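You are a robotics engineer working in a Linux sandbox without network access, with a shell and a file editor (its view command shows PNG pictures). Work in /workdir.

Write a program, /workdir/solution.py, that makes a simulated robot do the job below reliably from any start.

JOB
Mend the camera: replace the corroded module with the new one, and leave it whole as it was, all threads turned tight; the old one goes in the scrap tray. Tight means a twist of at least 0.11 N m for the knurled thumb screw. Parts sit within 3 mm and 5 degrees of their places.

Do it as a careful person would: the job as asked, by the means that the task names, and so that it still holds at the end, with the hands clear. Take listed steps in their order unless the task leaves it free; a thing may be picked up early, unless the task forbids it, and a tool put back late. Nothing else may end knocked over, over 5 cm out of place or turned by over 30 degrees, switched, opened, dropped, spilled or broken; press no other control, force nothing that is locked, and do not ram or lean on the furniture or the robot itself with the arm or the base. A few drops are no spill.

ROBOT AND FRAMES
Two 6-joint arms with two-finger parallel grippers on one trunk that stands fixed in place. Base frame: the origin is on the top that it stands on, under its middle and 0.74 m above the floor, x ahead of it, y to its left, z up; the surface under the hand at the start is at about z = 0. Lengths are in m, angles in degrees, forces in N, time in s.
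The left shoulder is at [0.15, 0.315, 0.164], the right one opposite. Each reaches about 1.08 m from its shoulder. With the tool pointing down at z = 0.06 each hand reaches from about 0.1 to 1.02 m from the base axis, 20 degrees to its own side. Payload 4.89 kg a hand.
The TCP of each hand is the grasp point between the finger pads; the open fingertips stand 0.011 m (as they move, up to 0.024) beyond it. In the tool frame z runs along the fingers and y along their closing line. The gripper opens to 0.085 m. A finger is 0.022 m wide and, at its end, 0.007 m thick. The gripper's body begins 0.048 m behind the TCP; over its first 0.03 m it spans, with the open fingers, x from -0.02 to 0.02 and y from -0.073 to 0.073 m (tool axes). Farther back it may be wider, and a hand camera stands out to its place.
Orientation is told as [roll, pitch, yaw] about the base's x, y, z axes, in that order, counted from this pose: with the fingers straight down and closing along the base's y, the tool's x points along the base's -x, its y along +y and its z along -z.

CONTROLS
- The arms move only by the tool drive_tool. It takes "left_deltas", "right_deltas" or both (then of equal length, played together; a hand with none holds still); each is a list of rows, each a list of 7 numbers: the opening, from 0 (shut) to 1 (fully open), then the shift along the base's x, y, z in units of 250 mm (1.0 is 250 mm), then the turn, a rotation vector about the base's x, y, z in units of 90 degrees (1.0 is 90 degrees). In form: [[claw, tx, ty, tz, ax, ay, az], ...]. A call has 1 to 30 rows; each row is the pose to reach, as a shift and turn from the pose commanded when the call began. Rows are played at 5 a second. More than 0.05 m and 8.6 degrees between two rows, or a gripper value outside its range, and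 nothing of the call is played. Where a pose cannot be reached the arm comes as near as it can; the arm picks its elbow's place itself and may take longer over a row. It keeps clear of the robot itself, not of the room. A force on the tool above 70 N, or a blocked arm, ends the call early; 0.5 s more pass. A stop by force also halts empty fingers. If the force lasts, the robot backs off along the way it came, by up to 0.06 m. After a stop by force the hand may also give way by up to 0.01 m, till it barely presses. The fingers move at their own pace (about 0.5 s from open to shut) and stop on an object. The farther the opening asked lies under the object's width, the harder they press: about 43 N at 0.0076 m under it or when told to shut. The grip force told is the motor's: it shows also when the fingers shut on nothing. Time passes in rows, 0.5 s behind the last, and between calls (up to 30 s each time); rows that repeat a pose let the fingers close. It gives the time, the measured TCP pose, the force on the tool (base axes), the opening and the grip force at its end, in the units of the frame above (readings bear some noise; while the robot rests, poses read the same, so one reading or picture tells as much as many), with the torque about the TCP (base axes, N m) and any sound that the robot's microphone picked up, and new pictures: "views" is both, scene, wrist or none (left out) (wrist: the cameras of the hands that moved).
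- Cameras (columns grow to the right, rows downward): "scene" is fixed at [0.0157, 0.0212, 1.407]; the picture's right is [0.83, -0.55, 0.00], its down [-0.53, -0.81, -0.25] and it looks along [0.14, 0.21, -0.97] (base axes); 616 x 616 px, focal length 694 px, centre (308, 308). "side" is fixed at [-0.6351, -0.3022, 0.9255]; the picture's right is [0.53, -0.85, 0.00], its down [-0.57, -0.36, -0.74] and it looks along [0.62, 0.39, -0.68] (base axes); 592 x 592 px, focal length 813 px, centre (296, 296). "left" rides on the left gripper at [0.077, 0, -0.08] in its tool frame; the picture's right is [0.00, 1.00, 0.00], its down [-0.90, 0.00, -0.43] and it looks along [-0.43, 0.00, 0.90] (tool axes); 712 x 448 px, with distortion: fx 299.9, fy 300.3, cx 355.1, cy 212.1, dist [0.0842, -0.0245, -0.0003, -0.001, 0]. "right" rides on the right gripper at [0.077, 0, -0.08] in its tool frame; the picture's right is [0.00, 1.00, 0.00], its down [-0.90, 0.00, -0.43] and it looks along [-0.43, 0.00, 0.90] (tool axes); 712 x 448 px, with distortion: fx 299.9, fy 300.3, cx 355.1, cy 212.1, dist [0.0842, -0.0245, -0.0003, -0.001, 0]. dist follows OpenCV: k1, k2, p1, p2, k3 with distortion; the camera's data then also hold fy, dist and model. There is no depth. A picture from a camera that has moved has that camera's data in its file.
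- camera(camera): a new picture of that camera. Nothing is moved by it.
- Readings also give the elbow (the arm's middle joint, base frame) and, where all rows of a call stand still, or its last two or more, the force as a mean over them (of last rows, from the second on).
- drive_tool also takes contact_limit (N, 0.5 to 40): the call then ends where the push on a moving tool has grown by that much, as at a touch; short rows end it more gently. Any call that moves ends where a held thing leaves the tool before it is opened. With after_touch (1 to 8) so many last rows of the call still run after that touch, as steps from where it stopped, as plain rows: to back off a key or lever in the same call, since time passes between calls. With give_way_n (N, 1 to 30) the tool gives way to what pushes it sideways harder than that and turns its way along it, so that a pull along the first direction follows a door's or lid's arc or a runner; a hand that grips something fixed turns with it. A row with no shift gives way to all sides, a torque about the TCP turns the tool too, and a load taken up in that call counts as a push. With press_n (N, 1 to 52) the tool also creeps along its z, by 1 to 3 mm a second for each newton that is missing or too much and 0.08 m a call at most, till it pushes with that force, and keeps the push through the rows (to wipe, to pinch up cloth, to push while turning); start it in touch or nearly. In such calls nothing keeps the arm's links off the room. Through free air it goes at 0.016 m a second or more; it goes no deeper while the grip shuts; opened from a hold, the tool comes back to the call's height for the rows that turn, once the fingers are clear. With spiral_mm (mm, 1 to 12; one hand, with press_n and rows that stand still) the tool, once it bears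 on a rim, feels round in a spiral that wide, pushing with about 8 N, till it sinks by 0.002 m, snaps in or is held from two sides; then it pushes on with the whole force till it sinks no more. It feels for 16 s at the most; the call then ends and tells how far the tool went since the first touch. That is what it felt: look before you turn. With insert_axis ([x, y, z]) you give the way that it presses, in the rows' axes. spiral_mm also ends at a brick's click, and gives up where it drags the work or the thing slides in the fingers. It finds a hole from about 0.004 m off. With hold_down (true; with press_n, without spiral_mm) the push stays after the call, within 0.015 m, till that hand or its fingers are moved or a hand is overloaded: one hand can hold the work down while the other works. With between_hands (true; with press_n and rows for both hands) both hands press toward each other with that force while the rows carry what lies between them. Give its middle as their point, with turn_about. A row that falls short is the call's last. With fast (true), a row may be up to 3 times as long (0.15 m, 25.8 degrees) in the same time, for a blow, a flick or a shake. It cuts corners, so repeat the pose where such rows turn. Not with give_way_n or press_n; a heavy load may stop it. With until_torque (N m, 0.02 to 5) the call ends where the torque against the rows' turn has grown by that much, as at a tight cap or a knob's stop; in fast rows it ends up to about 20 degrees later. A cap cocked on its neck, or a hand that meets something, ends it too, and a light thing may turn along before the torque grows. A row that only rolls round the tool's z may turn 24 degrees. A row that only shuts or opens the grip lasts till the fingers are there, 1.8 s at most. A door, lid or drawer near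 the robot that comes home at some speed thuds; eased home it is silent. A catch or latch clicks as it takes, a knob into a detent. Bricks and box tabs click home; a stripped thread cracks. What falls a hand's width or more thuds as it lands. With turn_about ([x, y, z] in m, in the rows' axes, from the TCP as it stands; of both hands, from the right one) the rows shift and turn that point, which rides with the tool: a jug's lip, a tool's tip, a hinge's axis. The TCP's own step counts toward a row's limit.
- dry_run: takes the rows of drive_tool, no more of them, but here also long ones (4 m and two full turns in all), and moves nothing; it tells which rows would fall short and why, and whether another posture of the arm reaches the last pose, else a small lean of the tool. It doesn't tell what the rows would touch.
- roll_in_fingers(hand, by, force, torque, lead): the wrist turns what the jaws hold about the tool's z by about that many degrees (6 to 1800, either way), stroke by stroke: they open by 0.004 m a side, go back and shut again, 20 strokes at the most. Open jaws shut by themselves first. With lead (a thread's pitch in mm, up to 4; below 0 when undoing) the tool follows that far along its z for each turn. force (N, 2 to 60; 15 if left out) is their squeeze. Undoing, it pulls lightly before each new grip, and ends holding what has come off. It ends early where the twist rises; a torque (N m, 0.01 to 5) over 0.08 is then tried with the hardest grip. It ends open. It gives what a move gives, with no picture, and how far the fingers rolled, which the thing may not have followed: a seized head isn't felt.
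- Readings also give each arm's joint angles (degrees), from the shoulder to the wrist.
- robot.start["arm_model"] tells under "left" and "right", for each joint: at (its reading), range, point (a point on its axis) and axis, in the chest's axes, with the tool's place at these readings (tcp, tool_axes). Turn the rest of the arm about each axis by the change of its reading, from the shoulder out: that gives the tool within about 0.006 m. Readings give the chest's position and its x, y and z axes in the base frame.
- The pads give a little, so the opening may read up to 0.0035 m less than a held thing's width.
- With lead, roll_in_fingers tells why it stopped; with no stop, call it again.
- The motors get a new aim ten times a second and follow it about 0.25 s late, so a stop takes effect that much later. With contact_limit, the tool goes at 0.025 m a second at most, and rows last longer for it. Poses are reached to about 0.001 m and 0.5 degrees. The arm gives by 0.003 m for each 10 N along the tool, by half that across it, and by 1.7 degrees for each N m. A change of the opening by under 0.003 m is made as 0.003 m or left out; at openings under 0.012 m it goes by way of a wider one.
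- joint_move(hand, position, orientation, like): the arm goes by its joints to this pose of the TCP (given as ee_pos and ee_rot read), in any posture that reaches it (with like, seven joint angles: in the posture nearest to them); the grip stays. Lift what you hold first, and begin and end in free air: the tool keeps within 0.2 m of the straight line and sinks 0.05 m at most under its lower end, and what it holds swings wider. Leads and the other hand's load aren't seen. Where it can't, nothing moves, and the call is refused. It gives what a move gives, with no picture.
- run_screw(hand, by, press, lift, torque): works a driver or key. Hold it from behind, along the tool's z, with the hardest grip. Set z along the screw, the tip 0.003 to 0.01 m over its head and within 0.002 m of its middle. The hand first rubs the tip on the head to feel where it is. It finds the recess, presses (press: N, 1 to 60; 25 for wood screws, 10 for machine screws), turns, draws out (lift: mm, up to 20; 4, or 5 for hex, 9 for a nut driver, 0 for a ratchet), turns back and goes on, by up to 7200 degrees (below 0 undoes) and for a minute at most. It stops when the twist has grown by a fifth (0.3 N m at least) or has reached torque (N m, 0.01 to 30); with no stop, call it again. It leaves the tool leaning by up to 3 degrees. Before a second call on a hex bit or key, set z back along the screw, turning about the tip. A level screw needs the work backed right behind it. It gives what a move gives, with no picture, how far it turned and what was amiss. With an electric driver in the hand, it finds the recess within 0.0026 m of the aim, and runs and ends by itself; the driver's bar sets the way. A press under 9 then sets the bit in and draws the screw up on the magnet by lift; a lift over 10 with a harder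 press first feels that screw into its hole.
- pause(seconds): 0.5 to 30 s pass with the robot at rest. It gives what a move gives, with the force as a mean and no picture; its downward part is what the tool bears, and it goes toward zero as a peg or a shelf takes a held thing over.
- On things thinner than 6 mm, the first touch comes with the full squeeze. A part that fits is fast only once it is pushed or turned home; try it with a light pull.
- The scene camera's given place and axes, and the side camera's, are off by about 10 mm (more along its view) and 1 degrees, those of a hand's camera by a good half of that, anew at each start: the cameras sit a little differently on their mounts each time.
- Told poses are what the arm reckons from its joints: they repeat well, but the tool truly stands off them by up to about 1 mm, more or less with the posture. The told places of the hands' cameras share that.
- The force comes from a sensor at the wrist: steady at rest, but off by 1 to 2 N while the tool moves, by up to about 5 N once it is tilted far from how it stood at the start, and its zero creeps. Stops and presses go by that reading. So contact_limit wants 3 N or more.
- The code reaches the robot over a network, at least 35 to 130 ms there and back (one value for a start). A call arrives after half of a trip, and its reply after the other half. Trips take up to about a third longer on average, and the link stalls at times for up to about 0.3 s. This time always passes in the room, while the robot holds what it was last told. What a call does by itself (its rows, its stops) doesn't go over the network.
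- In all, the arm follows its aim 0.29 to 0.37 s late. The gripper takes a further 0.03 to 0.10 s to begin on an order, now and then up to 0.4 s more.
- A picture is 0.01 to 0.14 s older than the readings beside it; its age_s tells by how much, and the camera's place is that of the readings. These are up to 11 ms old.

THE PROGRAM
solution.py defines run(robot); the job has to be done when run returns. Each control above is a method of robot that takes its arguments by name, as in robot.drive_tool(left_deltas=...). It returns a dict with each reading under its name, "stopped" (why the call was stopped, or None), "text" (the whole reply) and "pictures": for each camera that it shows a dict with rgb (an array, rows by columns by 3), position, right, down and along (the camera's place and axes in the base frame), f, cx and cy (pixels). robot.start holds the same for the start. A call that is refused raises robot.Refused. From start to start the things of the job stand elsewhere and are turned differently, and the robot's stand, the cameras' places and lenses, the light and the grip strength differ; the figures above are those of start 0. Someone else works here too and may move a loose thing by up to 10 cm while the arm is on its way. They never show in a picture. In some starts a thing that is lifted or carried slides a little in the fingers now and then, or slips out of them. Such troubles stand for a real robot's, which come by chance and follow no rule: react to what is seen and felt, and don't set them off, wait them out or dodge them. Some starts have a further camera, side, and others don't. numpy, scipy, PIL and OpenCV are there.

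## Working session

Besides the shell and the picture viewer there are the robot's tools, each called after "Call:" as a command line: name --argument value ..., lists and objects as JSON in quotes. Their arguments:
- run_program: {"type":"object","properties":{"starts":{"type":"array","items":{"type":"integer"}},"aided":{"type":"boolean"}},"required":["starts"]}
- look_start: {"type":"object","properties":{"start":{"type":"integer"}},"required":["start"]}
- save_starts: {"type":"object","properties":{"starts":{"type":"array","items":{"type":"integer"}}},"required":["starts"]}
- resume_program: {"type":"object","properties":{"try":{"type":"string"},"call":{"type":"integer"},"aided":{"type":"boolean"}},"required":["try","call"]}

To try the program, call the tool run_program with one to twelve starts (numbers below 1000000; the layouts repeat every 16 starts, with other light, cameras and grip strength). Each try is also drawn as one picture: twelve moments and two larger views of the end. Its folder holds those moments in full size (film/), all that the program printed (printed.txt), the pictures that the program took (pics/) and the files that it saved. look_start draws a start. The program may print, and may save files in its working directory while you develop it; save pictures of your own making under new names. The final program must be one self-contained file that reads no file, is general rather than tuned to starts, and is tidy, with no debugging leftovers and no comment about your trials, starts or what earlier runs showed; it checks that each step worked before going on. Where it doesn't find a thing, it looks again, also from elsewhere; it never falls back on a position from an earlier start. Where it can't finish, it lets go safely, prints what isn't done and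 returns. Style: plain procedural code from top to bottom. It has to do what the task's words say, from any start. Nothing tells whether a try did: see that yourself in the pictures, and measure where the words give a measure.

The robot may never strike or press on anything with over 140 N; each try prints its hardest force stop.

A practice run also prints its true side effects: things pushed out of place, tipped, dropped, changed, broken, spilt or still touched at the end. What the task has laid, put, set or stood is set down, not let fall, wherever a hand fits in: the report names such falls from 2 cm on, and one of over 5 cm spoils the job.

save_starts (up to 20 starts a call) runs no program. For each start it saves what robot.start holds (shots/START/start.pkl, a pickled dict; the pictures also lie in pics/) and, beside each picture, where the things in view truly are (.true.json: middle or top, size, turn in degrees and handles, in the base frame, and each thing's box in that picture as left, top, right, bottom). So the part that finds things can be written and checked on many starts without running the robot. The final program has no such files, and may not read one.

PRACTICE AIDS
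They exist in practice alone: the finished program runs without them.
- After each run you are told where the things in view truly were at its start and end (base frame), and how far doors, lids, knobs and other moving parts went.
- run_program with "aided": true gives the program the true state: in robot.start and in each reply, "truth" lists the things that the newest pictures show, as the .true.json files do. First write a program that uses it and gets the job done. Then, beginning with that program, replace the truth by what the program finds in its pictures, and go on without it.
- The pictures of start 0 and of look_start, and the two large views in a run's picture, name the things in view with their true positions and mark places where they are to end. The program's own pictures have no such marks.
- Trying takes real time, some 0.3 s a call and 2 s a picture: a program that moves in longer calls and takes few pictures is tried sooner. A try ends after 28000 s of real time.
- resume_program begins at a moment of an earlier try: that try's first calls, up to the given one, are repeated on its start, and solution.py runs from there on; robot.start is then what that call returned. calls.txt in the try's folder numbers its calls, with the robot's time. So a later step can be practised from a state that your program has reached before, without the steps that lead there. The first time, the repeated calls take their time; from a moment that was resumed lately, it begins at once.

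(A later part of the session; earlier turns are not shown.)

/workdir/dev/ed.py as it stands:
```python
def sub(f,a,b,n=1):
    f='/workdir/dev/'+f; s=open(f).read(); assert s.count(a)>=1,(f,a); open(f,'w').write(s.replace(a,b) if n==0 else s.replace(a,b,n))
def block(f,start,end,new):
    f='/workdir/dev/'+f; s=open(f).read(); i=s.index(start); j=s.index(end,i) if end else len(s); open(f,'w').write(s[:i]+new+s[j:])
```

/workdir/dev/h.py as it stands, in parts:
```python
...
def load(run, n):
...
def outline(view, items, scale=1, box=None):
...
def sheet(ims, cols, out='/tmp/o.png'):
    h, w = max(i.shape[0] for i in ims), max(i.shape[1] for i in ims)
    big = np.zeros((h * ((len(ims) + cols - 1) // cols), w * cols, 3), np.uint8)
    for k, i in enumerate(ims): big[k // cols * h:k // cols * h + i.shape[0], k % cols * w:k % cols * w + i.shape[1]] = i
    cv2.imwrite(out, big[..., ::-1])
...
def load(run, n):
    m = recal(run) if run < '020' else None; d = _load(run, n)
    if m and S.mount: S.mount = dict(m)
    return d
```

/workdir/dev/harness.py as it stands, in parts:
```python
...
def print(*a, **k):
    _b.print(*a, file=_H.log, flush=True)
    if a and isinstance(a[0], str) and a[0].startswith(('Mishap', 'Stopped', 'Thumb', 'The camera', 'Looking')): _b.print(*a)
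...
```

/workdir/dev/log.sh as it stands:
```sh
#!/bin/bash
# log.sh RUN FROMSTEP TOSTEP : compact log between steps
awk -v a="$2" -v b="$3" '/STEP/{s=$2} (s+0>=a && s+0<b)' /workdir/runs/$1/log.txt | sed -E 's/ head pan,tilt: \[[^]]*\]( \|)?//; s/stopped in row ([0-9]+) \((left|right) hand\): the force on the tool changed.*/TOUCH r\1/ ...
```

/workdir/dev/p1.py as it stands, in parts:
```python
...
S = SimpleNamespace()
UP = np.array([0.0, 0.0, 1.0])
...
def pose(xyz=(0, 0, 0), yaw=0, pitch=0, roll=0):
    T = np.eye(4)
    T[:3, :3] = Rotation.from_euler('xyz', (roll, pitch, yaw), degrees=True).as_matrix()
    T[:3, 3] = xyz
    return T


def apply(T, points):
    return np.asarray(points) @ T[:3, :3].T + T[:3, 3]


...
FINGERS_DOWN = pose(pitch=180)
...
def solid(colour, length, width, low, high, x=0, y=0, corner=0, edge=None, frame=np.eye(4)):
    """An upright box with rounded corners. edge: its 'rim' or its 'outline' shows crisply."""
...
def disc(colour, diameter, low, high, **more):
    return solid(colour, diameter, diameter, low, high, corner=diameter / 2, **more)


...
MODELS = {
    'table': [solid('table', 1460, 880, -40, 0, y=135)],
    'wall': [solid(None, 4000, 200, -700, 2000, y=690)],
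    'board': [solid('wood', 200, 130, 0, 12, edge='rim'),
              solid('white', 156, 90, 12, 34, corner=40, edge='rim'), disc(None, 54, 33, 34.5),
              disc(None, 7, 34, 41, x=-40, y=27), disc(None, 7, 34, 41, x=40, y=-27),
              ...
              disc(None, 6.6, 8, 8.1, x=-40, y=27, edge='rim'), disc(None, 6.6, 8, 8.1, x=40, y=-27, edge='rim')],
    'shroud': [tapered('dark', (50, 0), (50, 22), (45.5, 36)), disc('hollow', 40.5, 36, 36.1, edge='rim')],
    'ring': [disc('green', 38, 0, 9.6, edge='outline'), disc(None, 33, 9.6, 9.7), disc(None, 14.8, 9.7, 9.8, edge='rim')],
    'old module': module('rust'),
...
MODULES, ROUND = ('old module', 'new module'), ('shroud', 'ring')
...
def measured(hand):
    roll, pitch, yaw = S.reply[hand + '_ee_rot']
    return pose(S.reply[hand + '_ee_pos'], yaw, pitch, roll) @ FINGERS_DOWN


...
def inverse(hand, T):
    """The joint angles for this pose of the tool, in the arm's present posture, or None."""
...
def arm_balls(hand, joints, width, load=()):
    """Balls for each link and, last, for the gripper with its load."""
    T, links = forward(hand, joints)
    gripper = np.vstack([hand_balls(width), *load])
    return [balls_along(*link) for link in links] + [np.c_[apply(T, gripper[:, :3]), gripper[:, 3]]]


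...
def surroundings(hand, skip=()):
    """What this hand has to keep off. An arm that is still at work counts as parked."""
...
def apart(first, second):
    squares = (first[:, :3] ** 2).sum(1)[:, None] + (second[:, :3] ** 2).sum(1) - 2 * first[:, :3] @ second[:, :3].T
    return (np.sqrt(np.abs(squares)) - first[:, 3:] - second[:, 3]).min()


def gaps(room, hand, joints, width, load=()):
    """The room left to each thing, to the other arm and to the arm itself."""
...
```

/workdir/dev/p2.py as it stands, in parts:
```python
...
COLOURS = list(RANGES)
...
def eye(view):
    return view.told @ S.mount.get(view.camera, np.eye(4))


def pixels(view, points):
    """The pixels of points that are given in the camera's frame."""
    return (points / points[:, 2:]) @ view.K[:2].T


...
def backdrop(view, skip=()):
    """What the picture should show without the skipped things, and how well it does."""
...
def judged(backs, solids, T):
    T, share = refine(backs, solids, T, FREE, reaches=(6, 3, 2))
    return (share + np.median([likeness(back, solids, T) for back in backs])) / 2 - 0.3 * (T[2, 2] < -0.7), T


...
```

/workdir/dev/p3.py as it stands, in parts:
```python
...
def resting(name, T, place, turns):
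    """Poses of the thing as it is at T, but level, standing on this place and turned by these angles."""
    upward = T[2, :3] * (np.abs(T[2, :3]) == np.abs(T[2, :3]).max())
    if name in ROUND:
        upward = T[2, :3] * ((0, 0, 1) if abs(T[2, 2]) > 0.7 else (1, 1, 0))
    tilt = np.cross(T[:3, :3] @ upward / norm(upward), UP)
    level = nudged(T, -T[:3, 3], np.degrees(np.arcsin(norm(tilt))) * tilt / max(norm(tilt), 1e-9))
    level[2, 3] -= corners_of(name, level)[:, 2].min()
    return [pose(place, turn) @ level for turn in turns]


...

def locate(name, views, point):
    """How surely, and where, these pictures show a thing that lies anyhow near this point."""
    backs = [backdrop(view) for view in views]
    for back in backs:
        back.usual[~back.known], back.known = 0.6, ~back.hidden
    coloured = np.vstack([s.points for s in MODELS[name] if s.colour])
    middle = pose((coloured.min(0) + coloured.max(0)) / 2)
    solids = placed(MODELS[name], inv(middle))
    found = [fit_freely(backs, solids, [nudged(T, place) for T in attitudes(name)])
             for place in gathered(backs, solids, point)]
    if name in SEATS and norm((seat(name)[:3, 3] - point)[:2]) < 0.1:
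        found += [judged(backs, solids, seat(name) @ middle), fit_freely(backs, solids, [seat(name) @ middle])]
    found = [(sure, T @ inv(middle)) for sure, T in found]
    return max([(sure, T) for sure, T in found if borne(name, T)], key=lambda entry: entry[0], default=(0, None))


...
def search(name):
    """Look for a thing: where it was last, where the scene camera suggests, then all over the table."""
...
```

```bash
cd /workdir; cp dev/p1.py bak/p1_020.py; cp dev/p2.py bak/p2_020.py; cp dev/p3.py bak/p3_020.py
cat > dev/loc.py <<'E'
"""loc.py RUN [NAME] [vNN..]: locate again on the saved pictures of examine calls (one of each distinct true pose)"""
exec(open('/workdir/dev/h.py').read())
import re
NAMES = {'cover': ('dome cover', 0.0275), 'shroud': ('lens shroud', 0.018), 'ring': ('infrared lamp ring', 0.005), 'old module': ('corroded module', 0), 'new module': ('new module', 0), 'tray': ('scrap', 0.004)}
def cases(run):
    pics, name = [], None
    for l in open('/workdir/runs/%s/log.txt' % run):
        m = re.search(r"pic v(\d+) .*'examine'", l)
        if m: pics.append(int(m.group(1)))
        if 'LOCATE' in l:
            yield pics[-3:], l; pics = []
def get(run, ns):
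    ds = [load(run, n) for n in ns]
    return ds, [d['view'] for d in ds], apply(measured(S.hand), (0, 0, 0.13))
if __name__ == '__main__':
  for run in sorted(r.split('/')[-1] for a in sys.argv[1:] if a[0] == '0' for r in glob.glob('/workdir/runs/%s*' % a)):
    seen = {}
    for ns, line in cases(run):
        if len(ns) < 2: continue
        ds, views, point = get(run, ns)
        lost = [n for n in NAMES if n not in S.things and not (n == 'new module' and 0)]
        name = next((n for n in NAMES if 'LOCATE ' + n in line), lost[0] if lost else None)
        if name is None or [a for a in sys.argv[1:] if a in NAMES] and name not in sys.argv: continue
        t = next((d['T'][NAMES[name][0]] for d in ds if NAMES[name][0] in d['T']), None)
        if not t: continue
        c = np.array(t.get('centre', t.get('top'))); key = (name, tuple(c))
        if norm((c - point)[:2]) > 0.1 or seen.get(key, 0) >= 2: continue
        seen[key] = seen.get(key, 0) + 1
        t0 = time.time(); sure, T = locate(name, views, point)
        print(run[4:], ns[-1], name, 'true tilt', t.get('tilt'), 'none' if T is None else 'sure %.2f tilt %.0f err %.1f' % (sure, np.degrees(np.arccos(np.clip(T[2, 2], -1, 1))), 1000 * norm(apply(T, (0, 0, NAMES[name][1])) - c)), '%.1fs' % (time.time() - t0), flush=True)
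E
python3 - <<'E'
exec(open('/workdir/dev/ed.py').read())
sub('p1.py', "    'wall': [solid(None, 4000, 200, -700, 2000, y=690)],", "    'wall': [solid(None, 4000, 200, -700, 2000, y=690), solid(None, 4000, 260, 750, 2000, y=460)],  # with its shelf")
sub('p1.py', "disc('hollow', 40.5, 36, 36.1, edge='rim')],", "disc('hollow', 40.5, 36, 36.1, edge='rim'),\n               disc('hollow', 45, -0.1, 0, edge='rim')],")
sub('p1.py', "disc(None, 14.8, 9.7, 9.8, edge='rim')],", "disc(None, 14.8, 9.7, 9.8, edge='rim'),\n             disc(None, 14.8, -0.1, 0, edge='rim')],")
sub('p2.py', " / 2 - 0.3 * (T[2, 2] < -0.7), T", " / 2, T")
sub('p3.py', """    found = [(sure, T @ inv(middle)) for sure, T in found]
""", """    if name in ROUND:
        found = [right_way_round(name, backs, solids, T) for _, T in found]
    found = [(sure, T @ inv(middle)) for sure, T in found]
""")
sub('p3.py', "def locate(name, views, point):", '''def right_way_round(name, backs, solids, T):
    """Tell the ends of a round part apart: the shroud's by their widths, the ring's by the lamps on its top."""
    ways = [judged(backs, solids, T @ pose(pitch=turn)) for turn in (0, 180)]
    if name == 'shroud':
        return max(ways, key=lambda entry: entry[0])
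    lamps, vote = disc(None, 26, 0, 0, edge='rim').edge, 0
    for back in backs:
        to_camera = inv(eye(back.view)) @ T
        toward = inv(to_camera)[2, 3] / norm(to_camera[:3, 3])
        spots = pixels(back.view, apply(to_camera, lamps + 0.005 * np.sign(toward) * UP))
        columns, rows = np.clip(np.round(spots), 0, np.array(back.known.shape[::-1]) - 1).astype(int).T
        green = back.view.suits[COLOURS.index('green'), rows, columns].astype(float)
        vote += toward ** 3 * ((0.8 - green) * back.known[rows, columns]).mean()
    return ways[int(vote < 0)]


def locate(name, views, point):''')
E
OMP_NUM_THREADS=1 python3 dev/loc.py 020 ring > /tmp/a.txt & OMP_NUM_THREADS=1 python3 dev/loc.py 020 shroud; wait; cat /tmp/a.txt
```

```text
start16 51 shroud true tilt 0 sure 0.84 tilt 0 err 1.3 2.5s
start17 15 shroud true tilt 0 sure 0.73 tilt 0 err 1.1 2.5s
start19 50 shroud true tilt 0 sure 0.92 tilt 0 err 1.2 2.7s
start19 53 shroud true tilt 0 sure 0.89 tilt 0 err 1.0 2.5s
start22 25 shroud true tilt 0 sure 0.89 tilt 0 err 1.2 2.6s
start23 15 shroud true tilt 0 sure 0.81 tilt 0 err 1.6 2.6s
start24 19 shroud true tilt 90 none 2.4s
start24 23 shroud true tilt 90 none 2.5s
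start24 42 shroud true tilt 90 none 2.4s
start24 47 shroud true tilt 90 none 2.5s
start24 92 shroud true tilt 90 none 2.3s
start24 97 shroud true tilt 90 none 2.2s
start24 118 shroud true tilt 90 none 2.4s
start24 123 shroud true tilt 90 none 2.4s
start26 21 shroud true tilt 180 sure 0.81 tilt 179 err 1.1 2.1s
start26 24 shroud true tilt 180 sure 0.75 tilt 179 err 1.0 2.4s
start27 57 shroud true tilt 90 sure 0.83 tilt 91 err 1.8 2.2s
start28 14 shroud true tilt 0 sure 0.79 tilt 1 err 1.6 3.0s
start28 77 shroud true tilt 161 sure 0.78 tilt 161 err 1.7 3.1s
start28 80 shroud true tilt 161 sure 0.82 tilt 162 err 1.1 2.5s
start17 47 ring true tilt 0 sure 0.95 tilt 0 err 1.4 2.3s
start17 52 ring true tilt 0 sure 0.94 tilt 0 err 1.2 2.4s
start23 21 ring true tilt 0 sure 0.85 tilt 0 err 1.3 2.2s
start23 50 ring true tilt 0 sure 0.87 tilt 1 err 1.0 2.5s
start23 55 ring true tilt 0 sure 0.92 tilt 0 err 1.2 2.3s
start27 16 ring true tilt 0 sure 0.89 tilt 1 err 1.6 2.5s
start28 20 ring true tilt 0 sure 0.93 tilt 1 err 1.7 2.5s
start28 25 ring true tilt 0 sure 0.95 tilt 1 err 1.7 2.3s
start28 43 ring true tilt 90 sure 0.89 tilt 91 err 2.3 2.1s
start29 27 ring true tilt 0 sure 0.96 tilt 1 err 1.7 2.3s
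start29 33 ring true tilt 90 sure 0.89 tilt 90 err 1.7 1.9s
start29 40 ring true tilt 0 sure 0.96 tilt 0 err 1.8 2.3s
start31 19 ring true tilt 0 sure 0.92 tilt 3 err 0.9 2.2s
start31 22 ring true tilt 0 sure 0.89 tilt 1 err 1.2 2.3s
```

```bash
cd /workdir; dev/log.sh 020_start24 6 7 170 | grep -v "look_at\|pic v" | head -60
```

```text
  STEP 6 call 109
Done: take off the cover
  PLAN ('shroud','table') right lean 0 w 0.05 table board xy [ 23. 183.   0.] 0.3s
   c110 275 r bring>go 8 [0.1895,-0.2345,0.1197] [0.0,0.0,-30.0] F [-0.7,0.6,-0.5] Tz 0.01 w 0.0663 
   c111 277 r shift_part>pick>straight 3 [0.1895,-0.235,0.0825] [0.0,0.0,-29.9] F [-1.3,0.2,-0.4] Tz -0.01 w 0.0663 
   c112 279 r shift_part>pick>straight 9 [0.1897,-0.235,0.0605] [-0.1,0.0,-29.9] F [-0.8,0.2,0.3] Tz -0.01 w 0.0663 
   c113 281 r shift_part>pick>set_fingers 3 [0.1899,-0.2349,0.0607] [0.0,0.0,-29.9] F [0.1,-0.3,4.0] Tz -0.01 w 0.0495 
   c114 284 r pick>shift 9 [0.1898,-0.2351,0.0739] [-0.1,0.0,-29.9] F [-0.6,-0.2,-0.3] Tz -0.01 w 0.0495 
   c115 285 r shift_part>pick>straight 3 [0.1896,-0.235,0.1139] [-0.1,0.0,-29.9] F [0.0,0.5,-0.4] Tz -0.03 w 0.0495 
  DROP shroud go 5 11 board xyz [ 22. 131. 130.]
   c117 288 r shift_part>carry_to>go 7 [0.2979,-0.1577,0.1298] [-0.2,0.1,3.2] F [-0.7,0.2,-0.2] Tz -0.02 w 0.0416 
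Mishap: the shroud slipped out of the fingers
   c118 290 r recover>set_fingers 3 [0.2979,-0.1577,0.1298] [-0.2,0.1,3.2] F [-0.6,0.6,-0.1] Tz -0.01 w 0.0495 
   c119 291 r recover>shift 3 [0.2976,-0.1579,0.1508] [-0.2,0.1,3.2] F [-0.5,0.7,-0.4] Tz -0.02 w 0.0495 
  LOCATE none
  FIT shroud like 0.74 [ 384.8 -150.8   25. ] z([ 0.907 -0.42   0.   ]) y-24.8 moved [-1.7 -2.2  0. ] [-0.  -0.   2.3] err [-5.9  2.6  0. ] truth [0.407,-0.161,0.025] yaw
  FIT shroud like 0.84 [ 391.1 -152.9   25. ] z([ 0.911 -0.412  0.   ]) y-24.3 moved [-1.8 -1.6  0. ] [-0.  -0.   2.1] err [0.5 0.7 0. ] truth [0.407,-0.161,0.025] yaw -1
  LOCATE none
  FIT shroud like 0.88 [ 422.6 -167.6   25. ] z([-0.923  0.385  0.   ]) y157.3 moved [-0.1 -0.6  0. ] [0.  0.  2.7] err [-1.   0.4  0. ] truth [0.407,-0.161,0.025] yaw -1
  LOCATE none
  FIT shroud like 0.79 [ 390.9 -153.1   25. ] z([ 0.907 -0.421  0.   ]) y-24.9 moved [-3.8 -2.1  0. ] [ 0.  -0.   9.4] err [0.3 0.3 0. ] truth [0.407,-0.161,0.025] yaw -1
  LOCATE none
  FIT shroud like 0.92 [ 416.6 -147.5   25. ] z([-0.642 -0.766  0.   ]) y-130.0 moved [ 0.5 -0.8  0. ] [ 0.   0.  -5.7] err [-2.  -0.3  0. ] truth [0.407,-0.161,0.025] ya
  LOCATE none
  FIT shroud like 0.83 [ 395.5 -178.6   25. ] z([0.296 0.955 0.   ]) y72.8 moved [-12.3  -0.6   0. ] [ -0.    0.  -25.1] err [-6.1 -0.5  0. ] truth [0.407,-0.161,0.025] y
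  LOCATE none
  FIT shroud like 0.87 [ 407.  -140.6   25. ] z([-0.156 -0.988  0.   ]) y-99.0 moved [-1.5  0.5  0. ] [-0.  -0.   2.4] err [-2.8  2.6  0. ] truth [0.407,-0.161,0.025] yaw
  LOCATE shroud sure 0.60 [ 411.9 -147.5   19.8] z([-0.31  -0.841  0.444]) y-38.6 tilt 64 board [ 95. 219.  20.] err [-0.7 -1.6  2.8] truth [0.407,-0.161,0.025] yaw -114.
  PLAN ('shroud','table') right lean 45 w 0.05 table board xy [ 79. 183.   0.] 0.4s
   c188 446 r bring>go 6 [0.3889,-0.1871,0.0997] [-8.6,-18.2,76.6] F [0.5,0.4,0.6] Tz 0.04 w 0.0663 
   c189 448 r shift_part>pick>straight 3 [0.3961,-0.1775,0.0643] [-8.5,-18.2,76.6] F [0.0,1.0,1.0] Tz 0.03 w 0.0663 
   c190 450 r shift_part>pick>straight 9 [0.4015,-0.1714,0.0438] [-9.0,-18.2,76.8] F [-0.3,0.9,1.0] Tz 0.0 w 0.0663 
   c191 451 r shift_part>pick>set_fingers 3 [0.4014,-0.1714,0.0438] [-9.0,-18.2,76.8] F [-0.2,0.8,1.2] Tz 0.02 w 0.0413 
Mishap: the fingers missed the shroud
   c192 453 r recover>set_fingers 3 [0.4014,-0.1714,0.0438] [-9.0,-18.2,76.8] F [-0.7,0.7,0.9] Tz -0.02 w 0.0492 
   c193 455 r recover>shift 7 [0.4006,-0.1714,0.1498] [-9.0,-18.2,76.8] F [0.0,1.8,0.4] Tz -0.03 w 0.0492 
  LOCATE none
  FIT shroud like 0.77 [ 383.7 -152.1   25. ] z([ 0.92  -0.392  0.   ]) y-23.1 moved [-0.6 -0.4  0. ] [ 0.   0.  -0.2] err [-5.8  2.8  0. ] truth [0.406,-0.162,0.025] yaw
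  FIT shroud like 0.87 [ 422.7 -168.    25. ] z([-0.934  0.358  0.   ]) y159.0 moved [0.2 0.3 0. ] [0.  0.  5.5] err [-0.1  0.5  0. ] truth [0.406,-0.162,0.025] yaw -112.
  LOCATE none
  FIT shroud like 0.89 [ 412.4 -148.    25. ] z([-0.424 -0.905  0.   ]) y-115.1 moved [-0.1 -1.5  0. ] [ 0.   0.  -1.9] err [-1.3 -2.3  0. ] truth [0.406,-0.162,0.025] ya
  LOCATE none
  FIT shroud like 0.84 [ 421.8 -167.9   25. ] z([-0.931  0.366  0.   ]) y158.5 moved [-1.6 -1.2  0. ] [ 0.  -0.  -0.7] err [-1.   0.7  0. ] truth [0.406,-0.162,0.025] yaw
  LOCATE none
  FIT shroud like 0.91 [ 390.1 -154.5   25. ] z([ 0.918 -0.396  0.   ]) y-23.3 moved [-0.5  0.3  0. ] [ 0.  -0.  -1.5] err [0.6 0.4 0. ] truth [0.406,-0.162,0.025] yaw -1
  LOCATE none
  FIT shroud like 0.89 [ 392.5 -150.4   25. ] z([ 0.828 -0.56   0.   ]) y-34.1 moved [-2.  -3.3  0. ] [ 0.  -0.  13.8] err [1.4 1.5 0. ] truth [0.406,-0.162,0.025] yaw -1
  LOCATE none
  FIT shroud like 0.89 [ 388.7 -153.7   25. ] z([ 0.927 -0.376  0.   ]) y-22.1 moved [0.6 1.2 0. ] [ 0.  -0.  -3.9] err [-0.6  1.6  0. ] truth [0.406,-0.162,0.025] yaw -1
  LOCATE none
  FIT shroud like 0.91 [ 398.2 -176.5   25. ] z([0.236 0.972 0.   ]) y76.4 moved [-0.6 -0.3  0. ] [0.  0.  1.3] err [-3.5  3.   0. ] truth [0.406,-0.162,0.025] yaw -112.0
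  LOCATE none
  FIT shroud like 0.90 [ 389.7 -153.5   25. ] z([ 0.916 -0.4    0.   ]) y-23.6 moved [ 0.7 -3.8  0. ] [ 0. -0.  5.] err [0.2 1.3 0. ] truth [0.406,-0.162,0.025] yaw -112.
  LOCATE none
  FIT shroud like 0.89 [ 389.6 -153.2   25. ] z([ 0.921 -0.389  0.   ]) y-22.9 moved [-0.1  0.6  0. ] [ 0.   0.  -4.3] err [0.2 1.8 0. ] truth [0.406,-0.162,0.025] yaw -1
  LOCATE none
  FIT shroud like 0.54 [77.9 79.4 25. ] z([ 0.054 -0.999  0.   ]) y-86.9 moved [ 6.2 -3.7  0. ] [ -0.    0.  -10.8] err [-327.1  223.4    0. ] truth [0.406,-0.162,0.025] 
  LOCATE none
Mishap: there is no clear way for the right arm
   c312 701 r recover>set_fingers 3 [0.137,0.1384,0.1291] [0.3,-39.9,-135.1] F [-0.6,-4.4,-0.9] Tz -0.32 w 0.0851 
```

View /workdir/runs/020_start24/film.png

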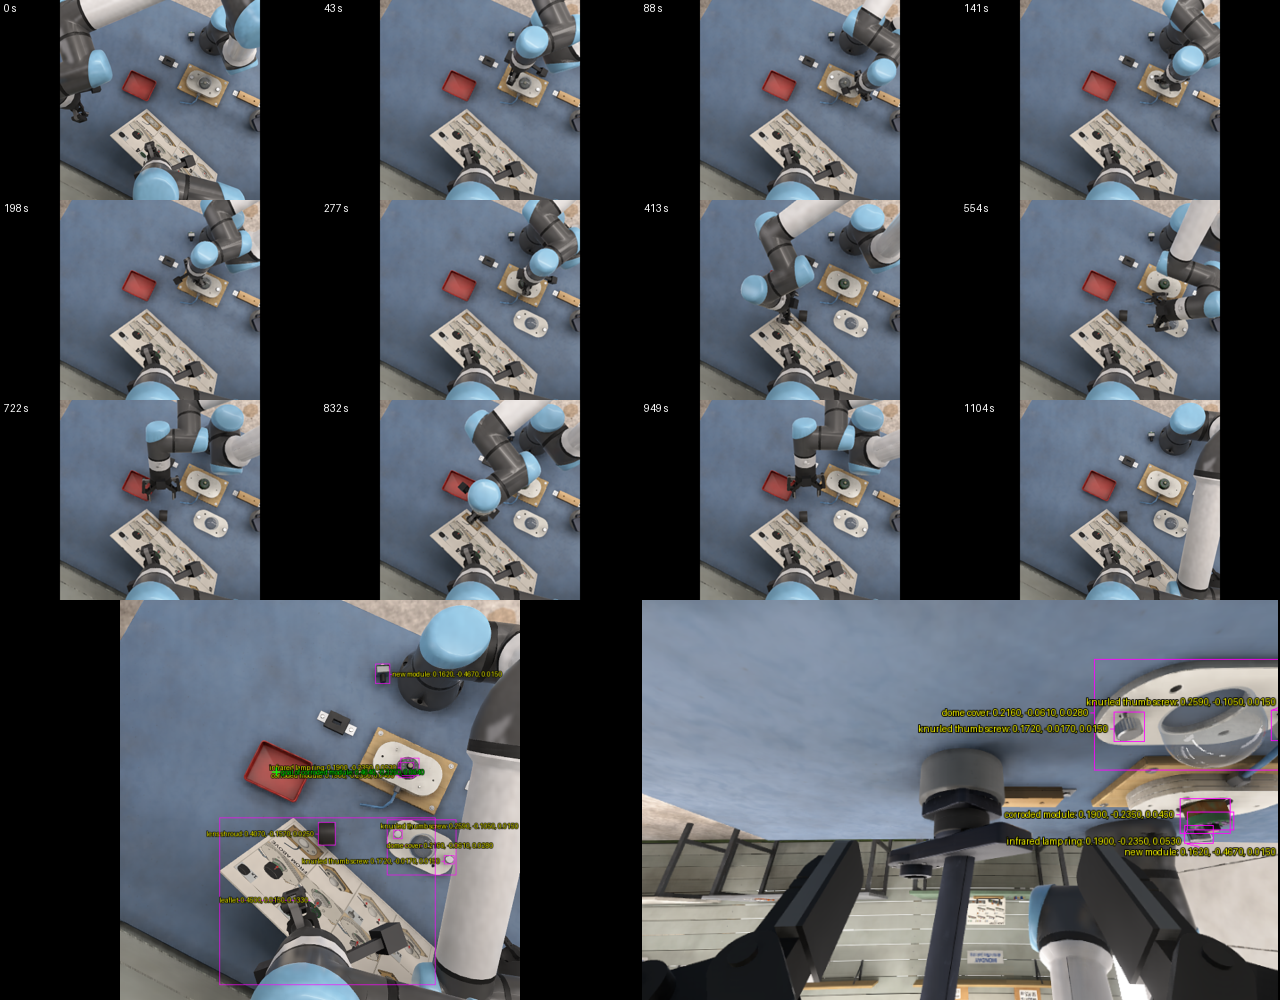

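```bash
cd /workdir; grep -B2 "no clear way" runs/020_start31/log.txt | sed -E 's/, /,/g' | cut -c1-170 | head -20; echo; dev/log.sh 020_start22 8 9 190 | grep -v "look_at>go\|pic v" | head -24
```

```text
  STEP 2 call 30
Done: find the new module
Mishap: there is no clear way for the right arm
   c31 72 r attempt>recover>set_fingers 3 [-0.1005,0.1417,0.1747] [-20.1,0.0,45.1] F [0.5,0.1,0.7] Tz 0.0 w 0.0853 head pan,tilt: [-18.4,70.1]
   c32 73 r recover>shift_by>straight 2 [-0.1005,0.1417,0.1747] [-20.1,0.0,45.1] F [0.3,-0.3,0.2] Tz 0.02 w 0.0853 head pan,tilt: [-18.4,70.1]
Mishap: there is no clear way for the right arm
--
   c254 577 r attempt>recover>set_fingers 3 [-0.2932,-0.7146,0.5815] [0.2,-0.2,-137.8] F [-0.3,-0.9,0.1] Tz -0.02 w 0.0853 the right wrist leant on something,up to 20 N |
   c255 578 r recover>shift_by>straight 2 [-0.2932,-0.7146,0.5815] [0.2,-0.2,-137.8] F [-0.3,-0.8,-0.2] Tz -0.02 w 0.0853 the right wrist leant on something,up to 14 N | 
Mishap: there is no clear way for the right arm
   c256 580 r attempt>recover>set_fingers 3 [-0.2932,-0.7146,0.5815] [0.2,-0.2,-137.8] F [-0.6,-0.6,-0.2] Tz -0.02 w 0.0853 the right wrist leant on something,up to 14 N 
   c257 581 r recover>shift_by>straight 2 [-0.2932,-0.7146,0.5815] [0.2,-0.2,-137.8] F [-0.2,-0.9,0.0] Tz -0.03 w 0.0853 the right wrist leant on something,up to 14 N | h
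Mishap: there is no clear way for the right arm
   c258 582 r attempt>recover>set_fingers 3 [-0.2932,-0.7146,0.5815] [0.2,-0.2,-137.8] F [-0.4,-1.0,0.1] Tz -0.02 w 0.0853 the right wrist leant on something,up to 14 N |
   c259 584 r recover>shift_by>straight 2 [-0.2932,-0.7146,0.5815] [0.2,-0.2,-137.8] F [-0.4,-0.9,0.1] Tz -0.02 w 0.0853 the right wrist leant on something,up to 14 N | h
Mishap: there is no clear way for the right arm
   c260 586 r attempt>recover>set_fingers 3 [-0.2932,-0.7146,0.5815] [0.2,-0.2,-137.8] F [-0.5,-0.7,0.0] Tz -0.01 w 0.0853 the right wrist leant on something,up to 14 N |
   c261 587 r recover>shift_by>straight 2 [-0.2932,-0.7146,0.5815] [0.2,-0.2,-137.8] F [-0.2,-0.8,0.1] Tz -0.02 w 0.0853 the right wrist leant on something,up to 14 N | h
Mishap: there is no clear way for the right arm
   c262 588 r attempt>recover>set_fingers 3 [-0.2932,-0.7146,0.5815] [0.2,-0.2,-137.8] F [-0.3,-0.8,0.0] Tz -0.01 w 0.0853 the right wrist leant on something,up to 14 N |

  STEP 8 call 228
Done: take off the ring
  FIT tray like 0.88 [ 572.3 -439.9    0. ] z([0. 0. 1.]) y103.5 moved [0. 0. 0.] [0. 0. 0.] err [ 1.3  1.1 -0. ] truth None yaw -77.0 tilt None
  PLAN ('old module','tray') right lean 0 w 0.03 tray board xy [316. 126.  25.] 0.2s
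   c231 545 r bring>go 13 [0.2606,-0.3046,0.121] [-0.2,-0.1,-135.0] F [-0.2,0.0,-0.5] Tz 0.0 w 0.0408 
   c232 546 r shift_part>pick>straight 3 [0.2604,-0.3053,0.0826] [-0.2,-0.2,-135.0] F [-0.6,-0.3,-0.7] Tz 0.01 w 0.0408 
   c233 548 r shift_part>pick>straight 9 [0.2606,-0.3055,0.0604] [-0.2,-0.2,-135.0] F [-1.2,0.1,0.0] Tz 0.03 w 0.0408 
   c234 551 r shift_part>pick>set_fingers 3 [0.2606,-0.3054,0.0605] [-0.2,-0.2,-134.9] F [-1.3,-0.1,0.1] Tz 0.02 w 0.03 
   c235 554 r pick>shift 14 [0.2601,-0.3052,0.0868] [-0.2,-0.2,-135.0] F [-0.8,0.1,-2.0] Tz 0.0 w 0.03 heard: pop
  DROP old module lift 1 3 board xyz [  0.   0. 119.]
   c237 557 r shift_part>pick>straight 3 [0.2602,-0.3053,0.1188] [-0.2,-0.1,-135.0] F [-0.6,0.1,-1.1] Tz 0.0 w 0.0208 
Mishap: the old module slipped out of the fingers
   c238 558 r recover>set_fingers 3 [0.2602,-0.3053,0.1188] [-0.2,-0.1,-135.0] F [-0.5,0.3,-0.8] Tz 0.0 w 0.0288 
   c239 560 r recover>shift 3 [0.2602,-0.3052,0.1501] [-0.2,-0.1,-135.0] F [-1.4,0.4,-1.2] Tz 0.0 w 0.0288 
  FIT tray like 0.88 [ 571.5 -440.3    0. ] z([0. 0. 1.]) y103.5 moved [-0.7 -0.4  0. ] [0. 0. 0.] err [ 0.5  0.7 -0. ] truth None yaw -77.0 tilt None
  LOCATE old module sure 0.84 [ 257.1 -301.6   50.9] z([-0.135  0.103  0.985]) y-133.5 tilt 10 board [-5.  0. 51.] err [ 0.1  0.4 -0.1] truth [0.257,-0.302,0.051] yaw -45.0 tilt 12 1.9s
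  PLAN ('old module','tray') right lean 45 w 0.03 tray board xy [315. 126.  25.] 0.2s
   c249 588 r bring>go 24 [0.2883,-0.3321,0.1163] [1.1,35.4,-42.9] F [-1.1,0.0,-2.5] Tz -0.07 w 0.0413 
   c250 590 r shift_part>pick>straight 3 [0.2718,-0.3168,0.0851] [1.6,35.4,-42.5] F [-1.1,0.0,-2.6] Tz -0.06 w 0.0413 
   c251 592 r shift_part>pick>straight 9 [0.263,-0.3082,0.0671] [1.6,35.4,-42.5] F [-0.5,0.1,-2.5] Tz -0.01 w 0.0413 
   c252 594 r shift_part>pick>set_fingers 3 [0.263,-0.3083,0.0672] [1.6,35.3,-42.5] F [-0.3,0.2,-2.2] Tz 0.0 w 0.0305 
   c253 596 r pick>shift 8 [0.2631,-0.3083,0.081] [1.6,35.3,-42.5] F [-0.6,0.1,-3.3] Tz -0.05 w 0.0305 
   c254 597 r shift_part>pick>straight 3 [0.263,-0.3083,0.12] [1.6,35.4,-42.6] F [-0.6,0.6,-2.0] Tz 0.01 w 0.0305 
   c255 600 r shift_part>carry_to>go 13 [0.5747,-0.4515,0.1174] [0.0,45.0,-73.4] F [-0.5,-1.0,-2.7] Tz -0.06 w 0.0305 
```

```bash
cd /workdir; grep -B9 -A8 "came down on" runs/020_start26/log.txt | grep -v "look_at>go" | sed -E 's/, /,/g' | cut -c1-200 | head -24; echo;  grep -B12 -A12 -m1 "something is in the way" runs/020_start17/log.txt | grep -v "look_at>go" | sed -E 's/, /,/g' | cut -c1-170
```

```text
  c237 pic v042 right ['examine','look_at']
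  c239 pic v043 right ['examine','look_at']
  LOCATE new module sure 0.71 [ 175.2 -434.9   19.9] z([-0.051  0.423  0.905]) y-175.3 tilt 25 board [  82. -151.   20.] err [ 1.2  2.1 -0.1] truth [0.174,-0.437,0.02] yaw 5.0 tilt 27 1.9s
  PLAN ('new module','seat') right lean 60 w 0.013 stage board xy [ 233. -134.   21.] 2.1s
   c240 540 r attempt>bring>go 23 [0.2341,-0.4372,0.0864] [-29.0,41.9,-48.9] F [-1.4,0.0,1.1] Tz -0.05 w 0.0245 hardest press of base,trunk or arm so far: 67 N
   c241 541 r shift_part>pick>straight 3 [0.2064,-0.4329,0.0627] [-29.0,42.0,-48.5] F [-1.2,0.1,1.3] Tz -0.01 w 0.0245 hardest press of base,trunk or arm so far: 67 N
   c242 543 r shift_part>pick>straight 9 [0.194,-0.4316,0.0511] [-29.0,42.0,-48.4] F [-1.2,0.3,1.5] Tz -0.01 w 0.0245 right hand out of reach,approached as far as the arm can: row 8 (row 8: the arm wo
Mishap: the fingers came down on something at the new module
   c243 545 r attempt>recover>set_fingers 3 [0.194,-0.4316,0.0511] [-29.0,42.0,-48.4] F [-1.0,0.1,1.3] Tz -0.02 w 0.0325 hardest press of base,trunk or arm so far: 67 N
   c244 547 r recover>shift_by>straight 6 [0.1937,-0.4311,0.1504] [-29.0,42.0,-48.4] F [-1.6,-0.3,0.8] Tz -0.11 w 0.0325 hardest press of base,trunk or arm so far: 67 N
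  c246 pic v044 right ['examine','look_at']
  c249 pic v045 right ['examine','look_at']
  c251 pic v046 right ['examine','look_at']
  LOCATE new module sure 0.72 [ 175.2 -435.3   19.9] z([-0.054  0.438  0.898]) y5.4 tilt 26 board [  82. -152.   20.] err [ 1.2  1.7 -0.1] truth [0.174,-0.437,0.02] yaw 5.0 tilt 27 2.1s
  PLAN ('new module','seat') right lean 60 w 0.013 stage board xy [ 233. -134.   21.] 1.5s
   c252 569 r attempt>bring>go 22 [0.2351,-0.4366,0.087] [-30.2,41.3,-48.9] F [-1.7,0.6,1.4] Tz 0.01 w 0.0245 hardest press of base,trunk or arm so far: 67 N
   c253 570 r shift_part>pick>straight 3 [0.2066,-0.4327,0.0623] [-29.9,41.1,-48.2] F [-0.9,0.2,0.7] Tz -0.02 w 0.0245 hardest press of base,trunk or arm so far: 67 N
   c254 572 r shift_part>pick>straight 9 [0.1943,-0.431,0.0513] [-29.9,41.1,-48.2] F [-1.0,0.4,1.4] Tz 0.01 w 0.0245 right hand out of reach,approached as far as the arm can: row 8 (row 8: the arm wou
Mishap: the fingers came down on something at the new module
   c255 574 r attempt>recover>set_fingers 3 [0.1933,-0.4313,0.0511] [-29.9,41.1,-48.2] F [-0.9,0.2,1.3] Tz 0.0 w 0.0325 hardest press of base,trunk or arm so far: 67 N
   c256 575 r recover>shift_by>straight 6 [0.1935,-0.4308,0.1495] [-29.8,41.1,-48.2] F [-1.3,0.3,1.0] Tz -0.03 w 0.0325 hardest press of base,trunk or arm so far: 67 N
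  c258 pic v047 right ['examine','look_at']
  c261 pic v048 right ['examine','look_at']

   c110 269 r shift_part>pick>straight 3 [0.2249,-0.2702,0.1141] [0.0,0.0,150.2] F [-0.5,-0.2,-0.6] Tz 0.01 w 0.0496 
   c111 271 r shift_part>carry_to>go 6 [0.2835,-0.1342,0.1139] [-0.1,0.1,150.2] F [-0.5,-0.5,0.0] Tz 0.02 w 0.0496 
  c112 pic v012 right ['bring','shift_part']
  CAL 1 share 0.96 [-1.7 -0.5 31.8] z([ 0.007 -0.    -1.   ]) y15.2 [array([-1.69,-5.35, 9.93]),array([-0.25, 0.28,-0.03])] err [-185.3   73.5  -57.7] truth [0.184,-0.074
  CAL 1 share 0.69 [-0.6 -0.7 31.6] z([-0.084 -0.    -0.996]) y15.2 [array([-1.69,-5.35, 9.93]),array([-0.25, 0.28,-0.03])] err [-189.8   73.3  -57.6] truth [0.184,-0.074
  CAL 1 share 0.65 [-2.7 -0.4 34.2] z([-0.015 -0.    -1.   ]) y15.2 [array([-1.69,-5.35, 9.93]),array([-0.25, 0.28,-0.03])] err [-187.6   73.6  -55.3] truth [0.184,-0.074
  CAL 1 share 0.95 [-1.7 -0.5 31.8] z([ 0.006 -0.    -1.   ]) y15.2 [array([-1.69,-5.35, 9.93]),array([-0.25, 0.28,-0.03])] err [-185.3   73.5  -57.7] truth [0.184,-0.074
  CAL 1 share 0.96 [-1.7 -0.6 31.8] z([ 0.006 -0.    -1.   ]) y15.2 [array([-1.69,-5.35, 9.93]),array([-0.25, 0.28,-0.03])] err [-185.3   73.4  -57.7] truth [0.184,-0.074
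  CAL 1 share 0.41 [-4.  -0.7 31.5] z([ 0.334 -0.    -0.943]) y16.0 [array([-1.69,-5.35, 9.93]),array([-0.25, 0.28,-0.03])] err [-167.4   73.3  -54.5] truth [0.184,-0.074
  HOLD shroud False [0. 0. 0.] [0. 0. 0.] was err [-0.5 -0.2 -0.4] now err [-0.5 -0.2 -0.4] truth [0.284,-0.134,0.1] yaw -45.0 tilt 0 own yaw -45.0
  DROP shroud lower 12 14 board xyz [-54. 138.  51.]
   c114 276 r lower>shift_by>straight 14 [0.2835,-0.1341,0.0512] [0.1,0.0,150.2] F [-0.3,-0.5,0.3] Tz 0.03 w 0.0477 
Mishap: something is in the way under the shroud
   c115 278 r recover>shift_by>straight 5 [0.2834,-0.1345,0.1141] [0.1,0.0,150.2] F [-0.5,0.2,-0.3] Tz 0.01 w 0.0477 
   c116 281 r recover>carry_to>go 8 [0.1641,0.0251,0.114] [0.1,0.0,150.2] F [-0.5,0.2,0.1] Tz 0.0 w 0.0477 
   c117 284 r lower>shift_by>straight 14 [0.1641,0.026,0.0511] [0.0,0.0,150.2] F [-0.3,0.0,2.0] Tz 0.01 w 0.0477 
   c118 285 r lower>shift_by>straight 15 [0.1641,0.0259,0.0511] [0.1,0.0,150.2] F [-0.5,0.1,0.9] Tz 0.01 w 0.0477 stopped in row 2 (right hand): the force on the tool cha
Mishap: something is in the way under the shroud
   c119 287 r recover>shift_by>straight 5 [0.1638,0.0253,0.1145] [0.1,0.0,150.2] F [-0.8,0.3,-0.6] Tz 0.0 w 0.0477 
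   c120 290 r recover>carry_to>go 7 [0.1643,0.1252,0.1144] [-0.3,0.1,120.4] F [-0.6,-0.4,0.0] Tz -0.02 w 0.0477 
   c121 293 r lower>shift_by>straight 14 [0.1644,0.1256,0.0512] [-0.1,0.1,120.4] F [-0.5,-0.9,3.6] Tz 0.03 w 0.0477 
   c122 294 r lower>shift_by>straight 15 [0.1645,0.1256,0.0513] [-0.3,0.1,120.4] F [-0.4,-0.2,0.8] Tz 0.01 w 0.0477 stopped in row 2 (right hand): the force on the tool c
Mishap: something is in the way under the shroud
   c123 296 r recover>shift_by>straight 5 [0.1641,0.1252,0.1141] [-0.3,0.1,120.4] F [-0.3,0.1,-0.6] Tz 0.02 w 0.0477 
   c124 298 r recover>carry_to>go 5 [0.2234,0.2055,0.1145] [0.1,0.3,119.9] F [-0.8,-0.3,0.1] Tz 0.01 w 0.0477 
```

```bash
cd /workdir; grep -h "out of reach" runs/020_start*/log.txt runs/019_start*/log.txt | sed -E 's/, /,/g; s/ F \[.* w [0-9.]+//; s/hand out of reach,approached as far as the arm can//' | cut -c1-300 | head; dev/log.sh 020_start22 8 9 190 | grep -v "look_at>go" | sed -n 28,48p; grep -c . runs/020_start22/log.txt
```

```text
   c242 543 r shift_part>pick>straight 9 [0.194,-0.4316,0.0511] [-29.0,42.0,-48.4] right : row 8 (row 8: the arm would meet the robot's body; short by 0.005 m and 0.0 degrees) | hardest press of base,trunk or arm so far: 67 N
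   c254 572 r shift_part>pick>straight 9 [0.1943,-0.431,0.0513] [-29.9,41.1,-48.2] right : row 8 (row 8: the arm would meet the robot's body; short by 0.005 m and 0.0 degrees) | hardest press of base,trunk or arm so far: 67 N
   c254 597 r shift_part>pick>straight 3 [0.263,-0.3083,0.12] [1.6,35.4,-42.6] F [-0.6,0.6,-2.0] Tz 0.01 w 0.0305 
   c255 600 r shift_part>carry_to>go 13 [0.5747,-0.4515,0.1174] [0.0,45.0,-73.4] F [-0.5,-1.0,-2.7] Tz -0.06 w 0.0305 
  c256 pic v036 right ['bring','shift_part']
  HOLD old module False [0. 0. 0.] [0. 0. 0.] was err [ 0.4  0.5 -0.2] now err [ 0.4  0.5 -0.2] truth [0.571,-0.441,0.103] yaw -74.0 tilt 3 own yaw -163.4
  FIT tray like 0.50 [ 572.3 -440.3    0. ] z([0. 0. 1.]) y104.2 moved [0.7 0.  0. ] [0.  0.  0.7] err [ 1.3  0.7 -0. ] truth None yaw -77.0 tilt None
Mishap: the tray is not where it was
   c257 602 r recover>shift 2 [0.5746,-0.4515,0.1278] [0.0,45.0,-73.4] F [-0.5,-0.3,-3.0] Tz -0.05 w 0.0305 
   c258 604 r recover>carry_to>go 6 [0.7072,-0.4439,0.1169] [0.0,45.1,-73.4] F [-0.8,-1.3,-2.6] Tz -0.1 w 0.0305 
   c259 607 r lower>shift 14 [0.7072,-0.4442,0.0539] [0.0,45.0,-73.4] F [-0.9,-1.0,-2.5] Tz -0.11 w 0.0305 
   c260 610 r lower>shift 15 [0.7071,-0.4439,0.0356] [0.0,45.0,-73.4] F [0.1,-0.8,-1.8] Tz -0.05 w 0.0305 TOUCH r12
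   c261 612 r set_down>let_go>set_fingers 3 [0.707,-0.444,0.0356] [0.0,45.0,-73.4] F [-0.2,-0.9,-2.1] Tz -0.05 w 0.0387 
   c262 613 r set_down>draw_back>straight 4 [0.7193,-0.4846,0.0784] [0.0,45.0,-73.4] F [-0.9,-0.5,-3.0] Tz -0.1 w 0.0387 
   c263 615 r recover>set_fingers 3 [0.7193,-0.4845,0.0783] [0.0,45.0,-73.4] F [-0.9,-0.5,-3.1] Tz -0.1 w 0.0467 
   c264 616 r recover>shift 5 [0.7192,-0.4843,0.15] [0.0,45.0,-73.4] F [-0.2,-0.7,-2.7] Tz -0.04 w 0.0467 
  c266 pic v037 right ['examine','look_at']
  c269 pic v038 right ['examine','look_at']
  c271 pic v039 right ['examine','look_at']
  LOCATE tray sure 0.45 [ 571.4 -439.4    1.5] z([0.011 0.014 1.   ]) y104.0 tilt 1 board [315. 126.   2.] err [0.4 1.6 1.5] truth None yaw -77.0 tilt None 2.3s
  c272 pic v040 scene ['look_again','search']
  FIT tray like 0.98 [ 554.6 -450.6    0. ] z([0. 0. 1.]) y103.5 moved [0.  0.2 0. ] [0. 0. 0.] err [-16.4  -9.6  -0. ] truth None yaw -77.0 tilt None
  c274 pic v041 right ['search','look_at']
1118
```

```bash
cd /workdir; cat > /tmp/a.py <<'E'
exec(open('/workdir/dev/h.py').read())
ims=[]
for run,n in (('22',36),('22',38),('19',0),('26',42)):
    if n==0:
        n=next(int(l.split()[2][1:]) for l,m in zip(*(lambda L:(L,L[1:]))(open('/workdir/runs/020_start19/log.txt').readlines())) if 'pic v' in l and 'HOLD old' in m)
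    d=load('020_start'+run,n)
    T=S.things.get('tray',S.last_seen.get('tray'))
    ims.append(outline(d['view'],[(MODELS['tray'],T,(255,255,0))]))
    if run=='22' and n==36:
        b=backdrop(d['view'],('tray',)); ims.append(np.uint8(np.dstack([d['view'].suits[COLOURS.index('red')]*255,b.strange*255,b.hidden*255])))
d=load('020_start26',42); T=pose((0.194,-0.4316,0.0511),-48.4,42,-29)@FINGERS_DOWN
room=surroundings('right',('new module',)); j=inverse('right',T); print(j, gaps(room,'right',j,0.0245)*1000, list(S.things))
L=arm_balls('right',j,0.0245)
for k in range(4): print(k,[round(apart(L[m],L[k])*1000) for m in (5,6,7,8)])
sheet(ims[:4],2)
E
python3 /tmp/a.py
```

```text
[-32.052  -3.159 144.681  94.48  107.487  12.668] [ 21.836  22.953 350.132  37.81   53.442 179.74   86.589  98.192 180.734 210.281 142.622 311.096  16.949  86.458] ['stand', 'table', 'wall', 'board', 'fittings', 'leaflet', 'tray', 'cover', 'shroud', 'ring', 'old module']
0 [143, 173, 132, 45]
1 [143, 140, 111, 45]
2 [128, 118, 122, 56]
3 [285, 270, 388, 365]
```

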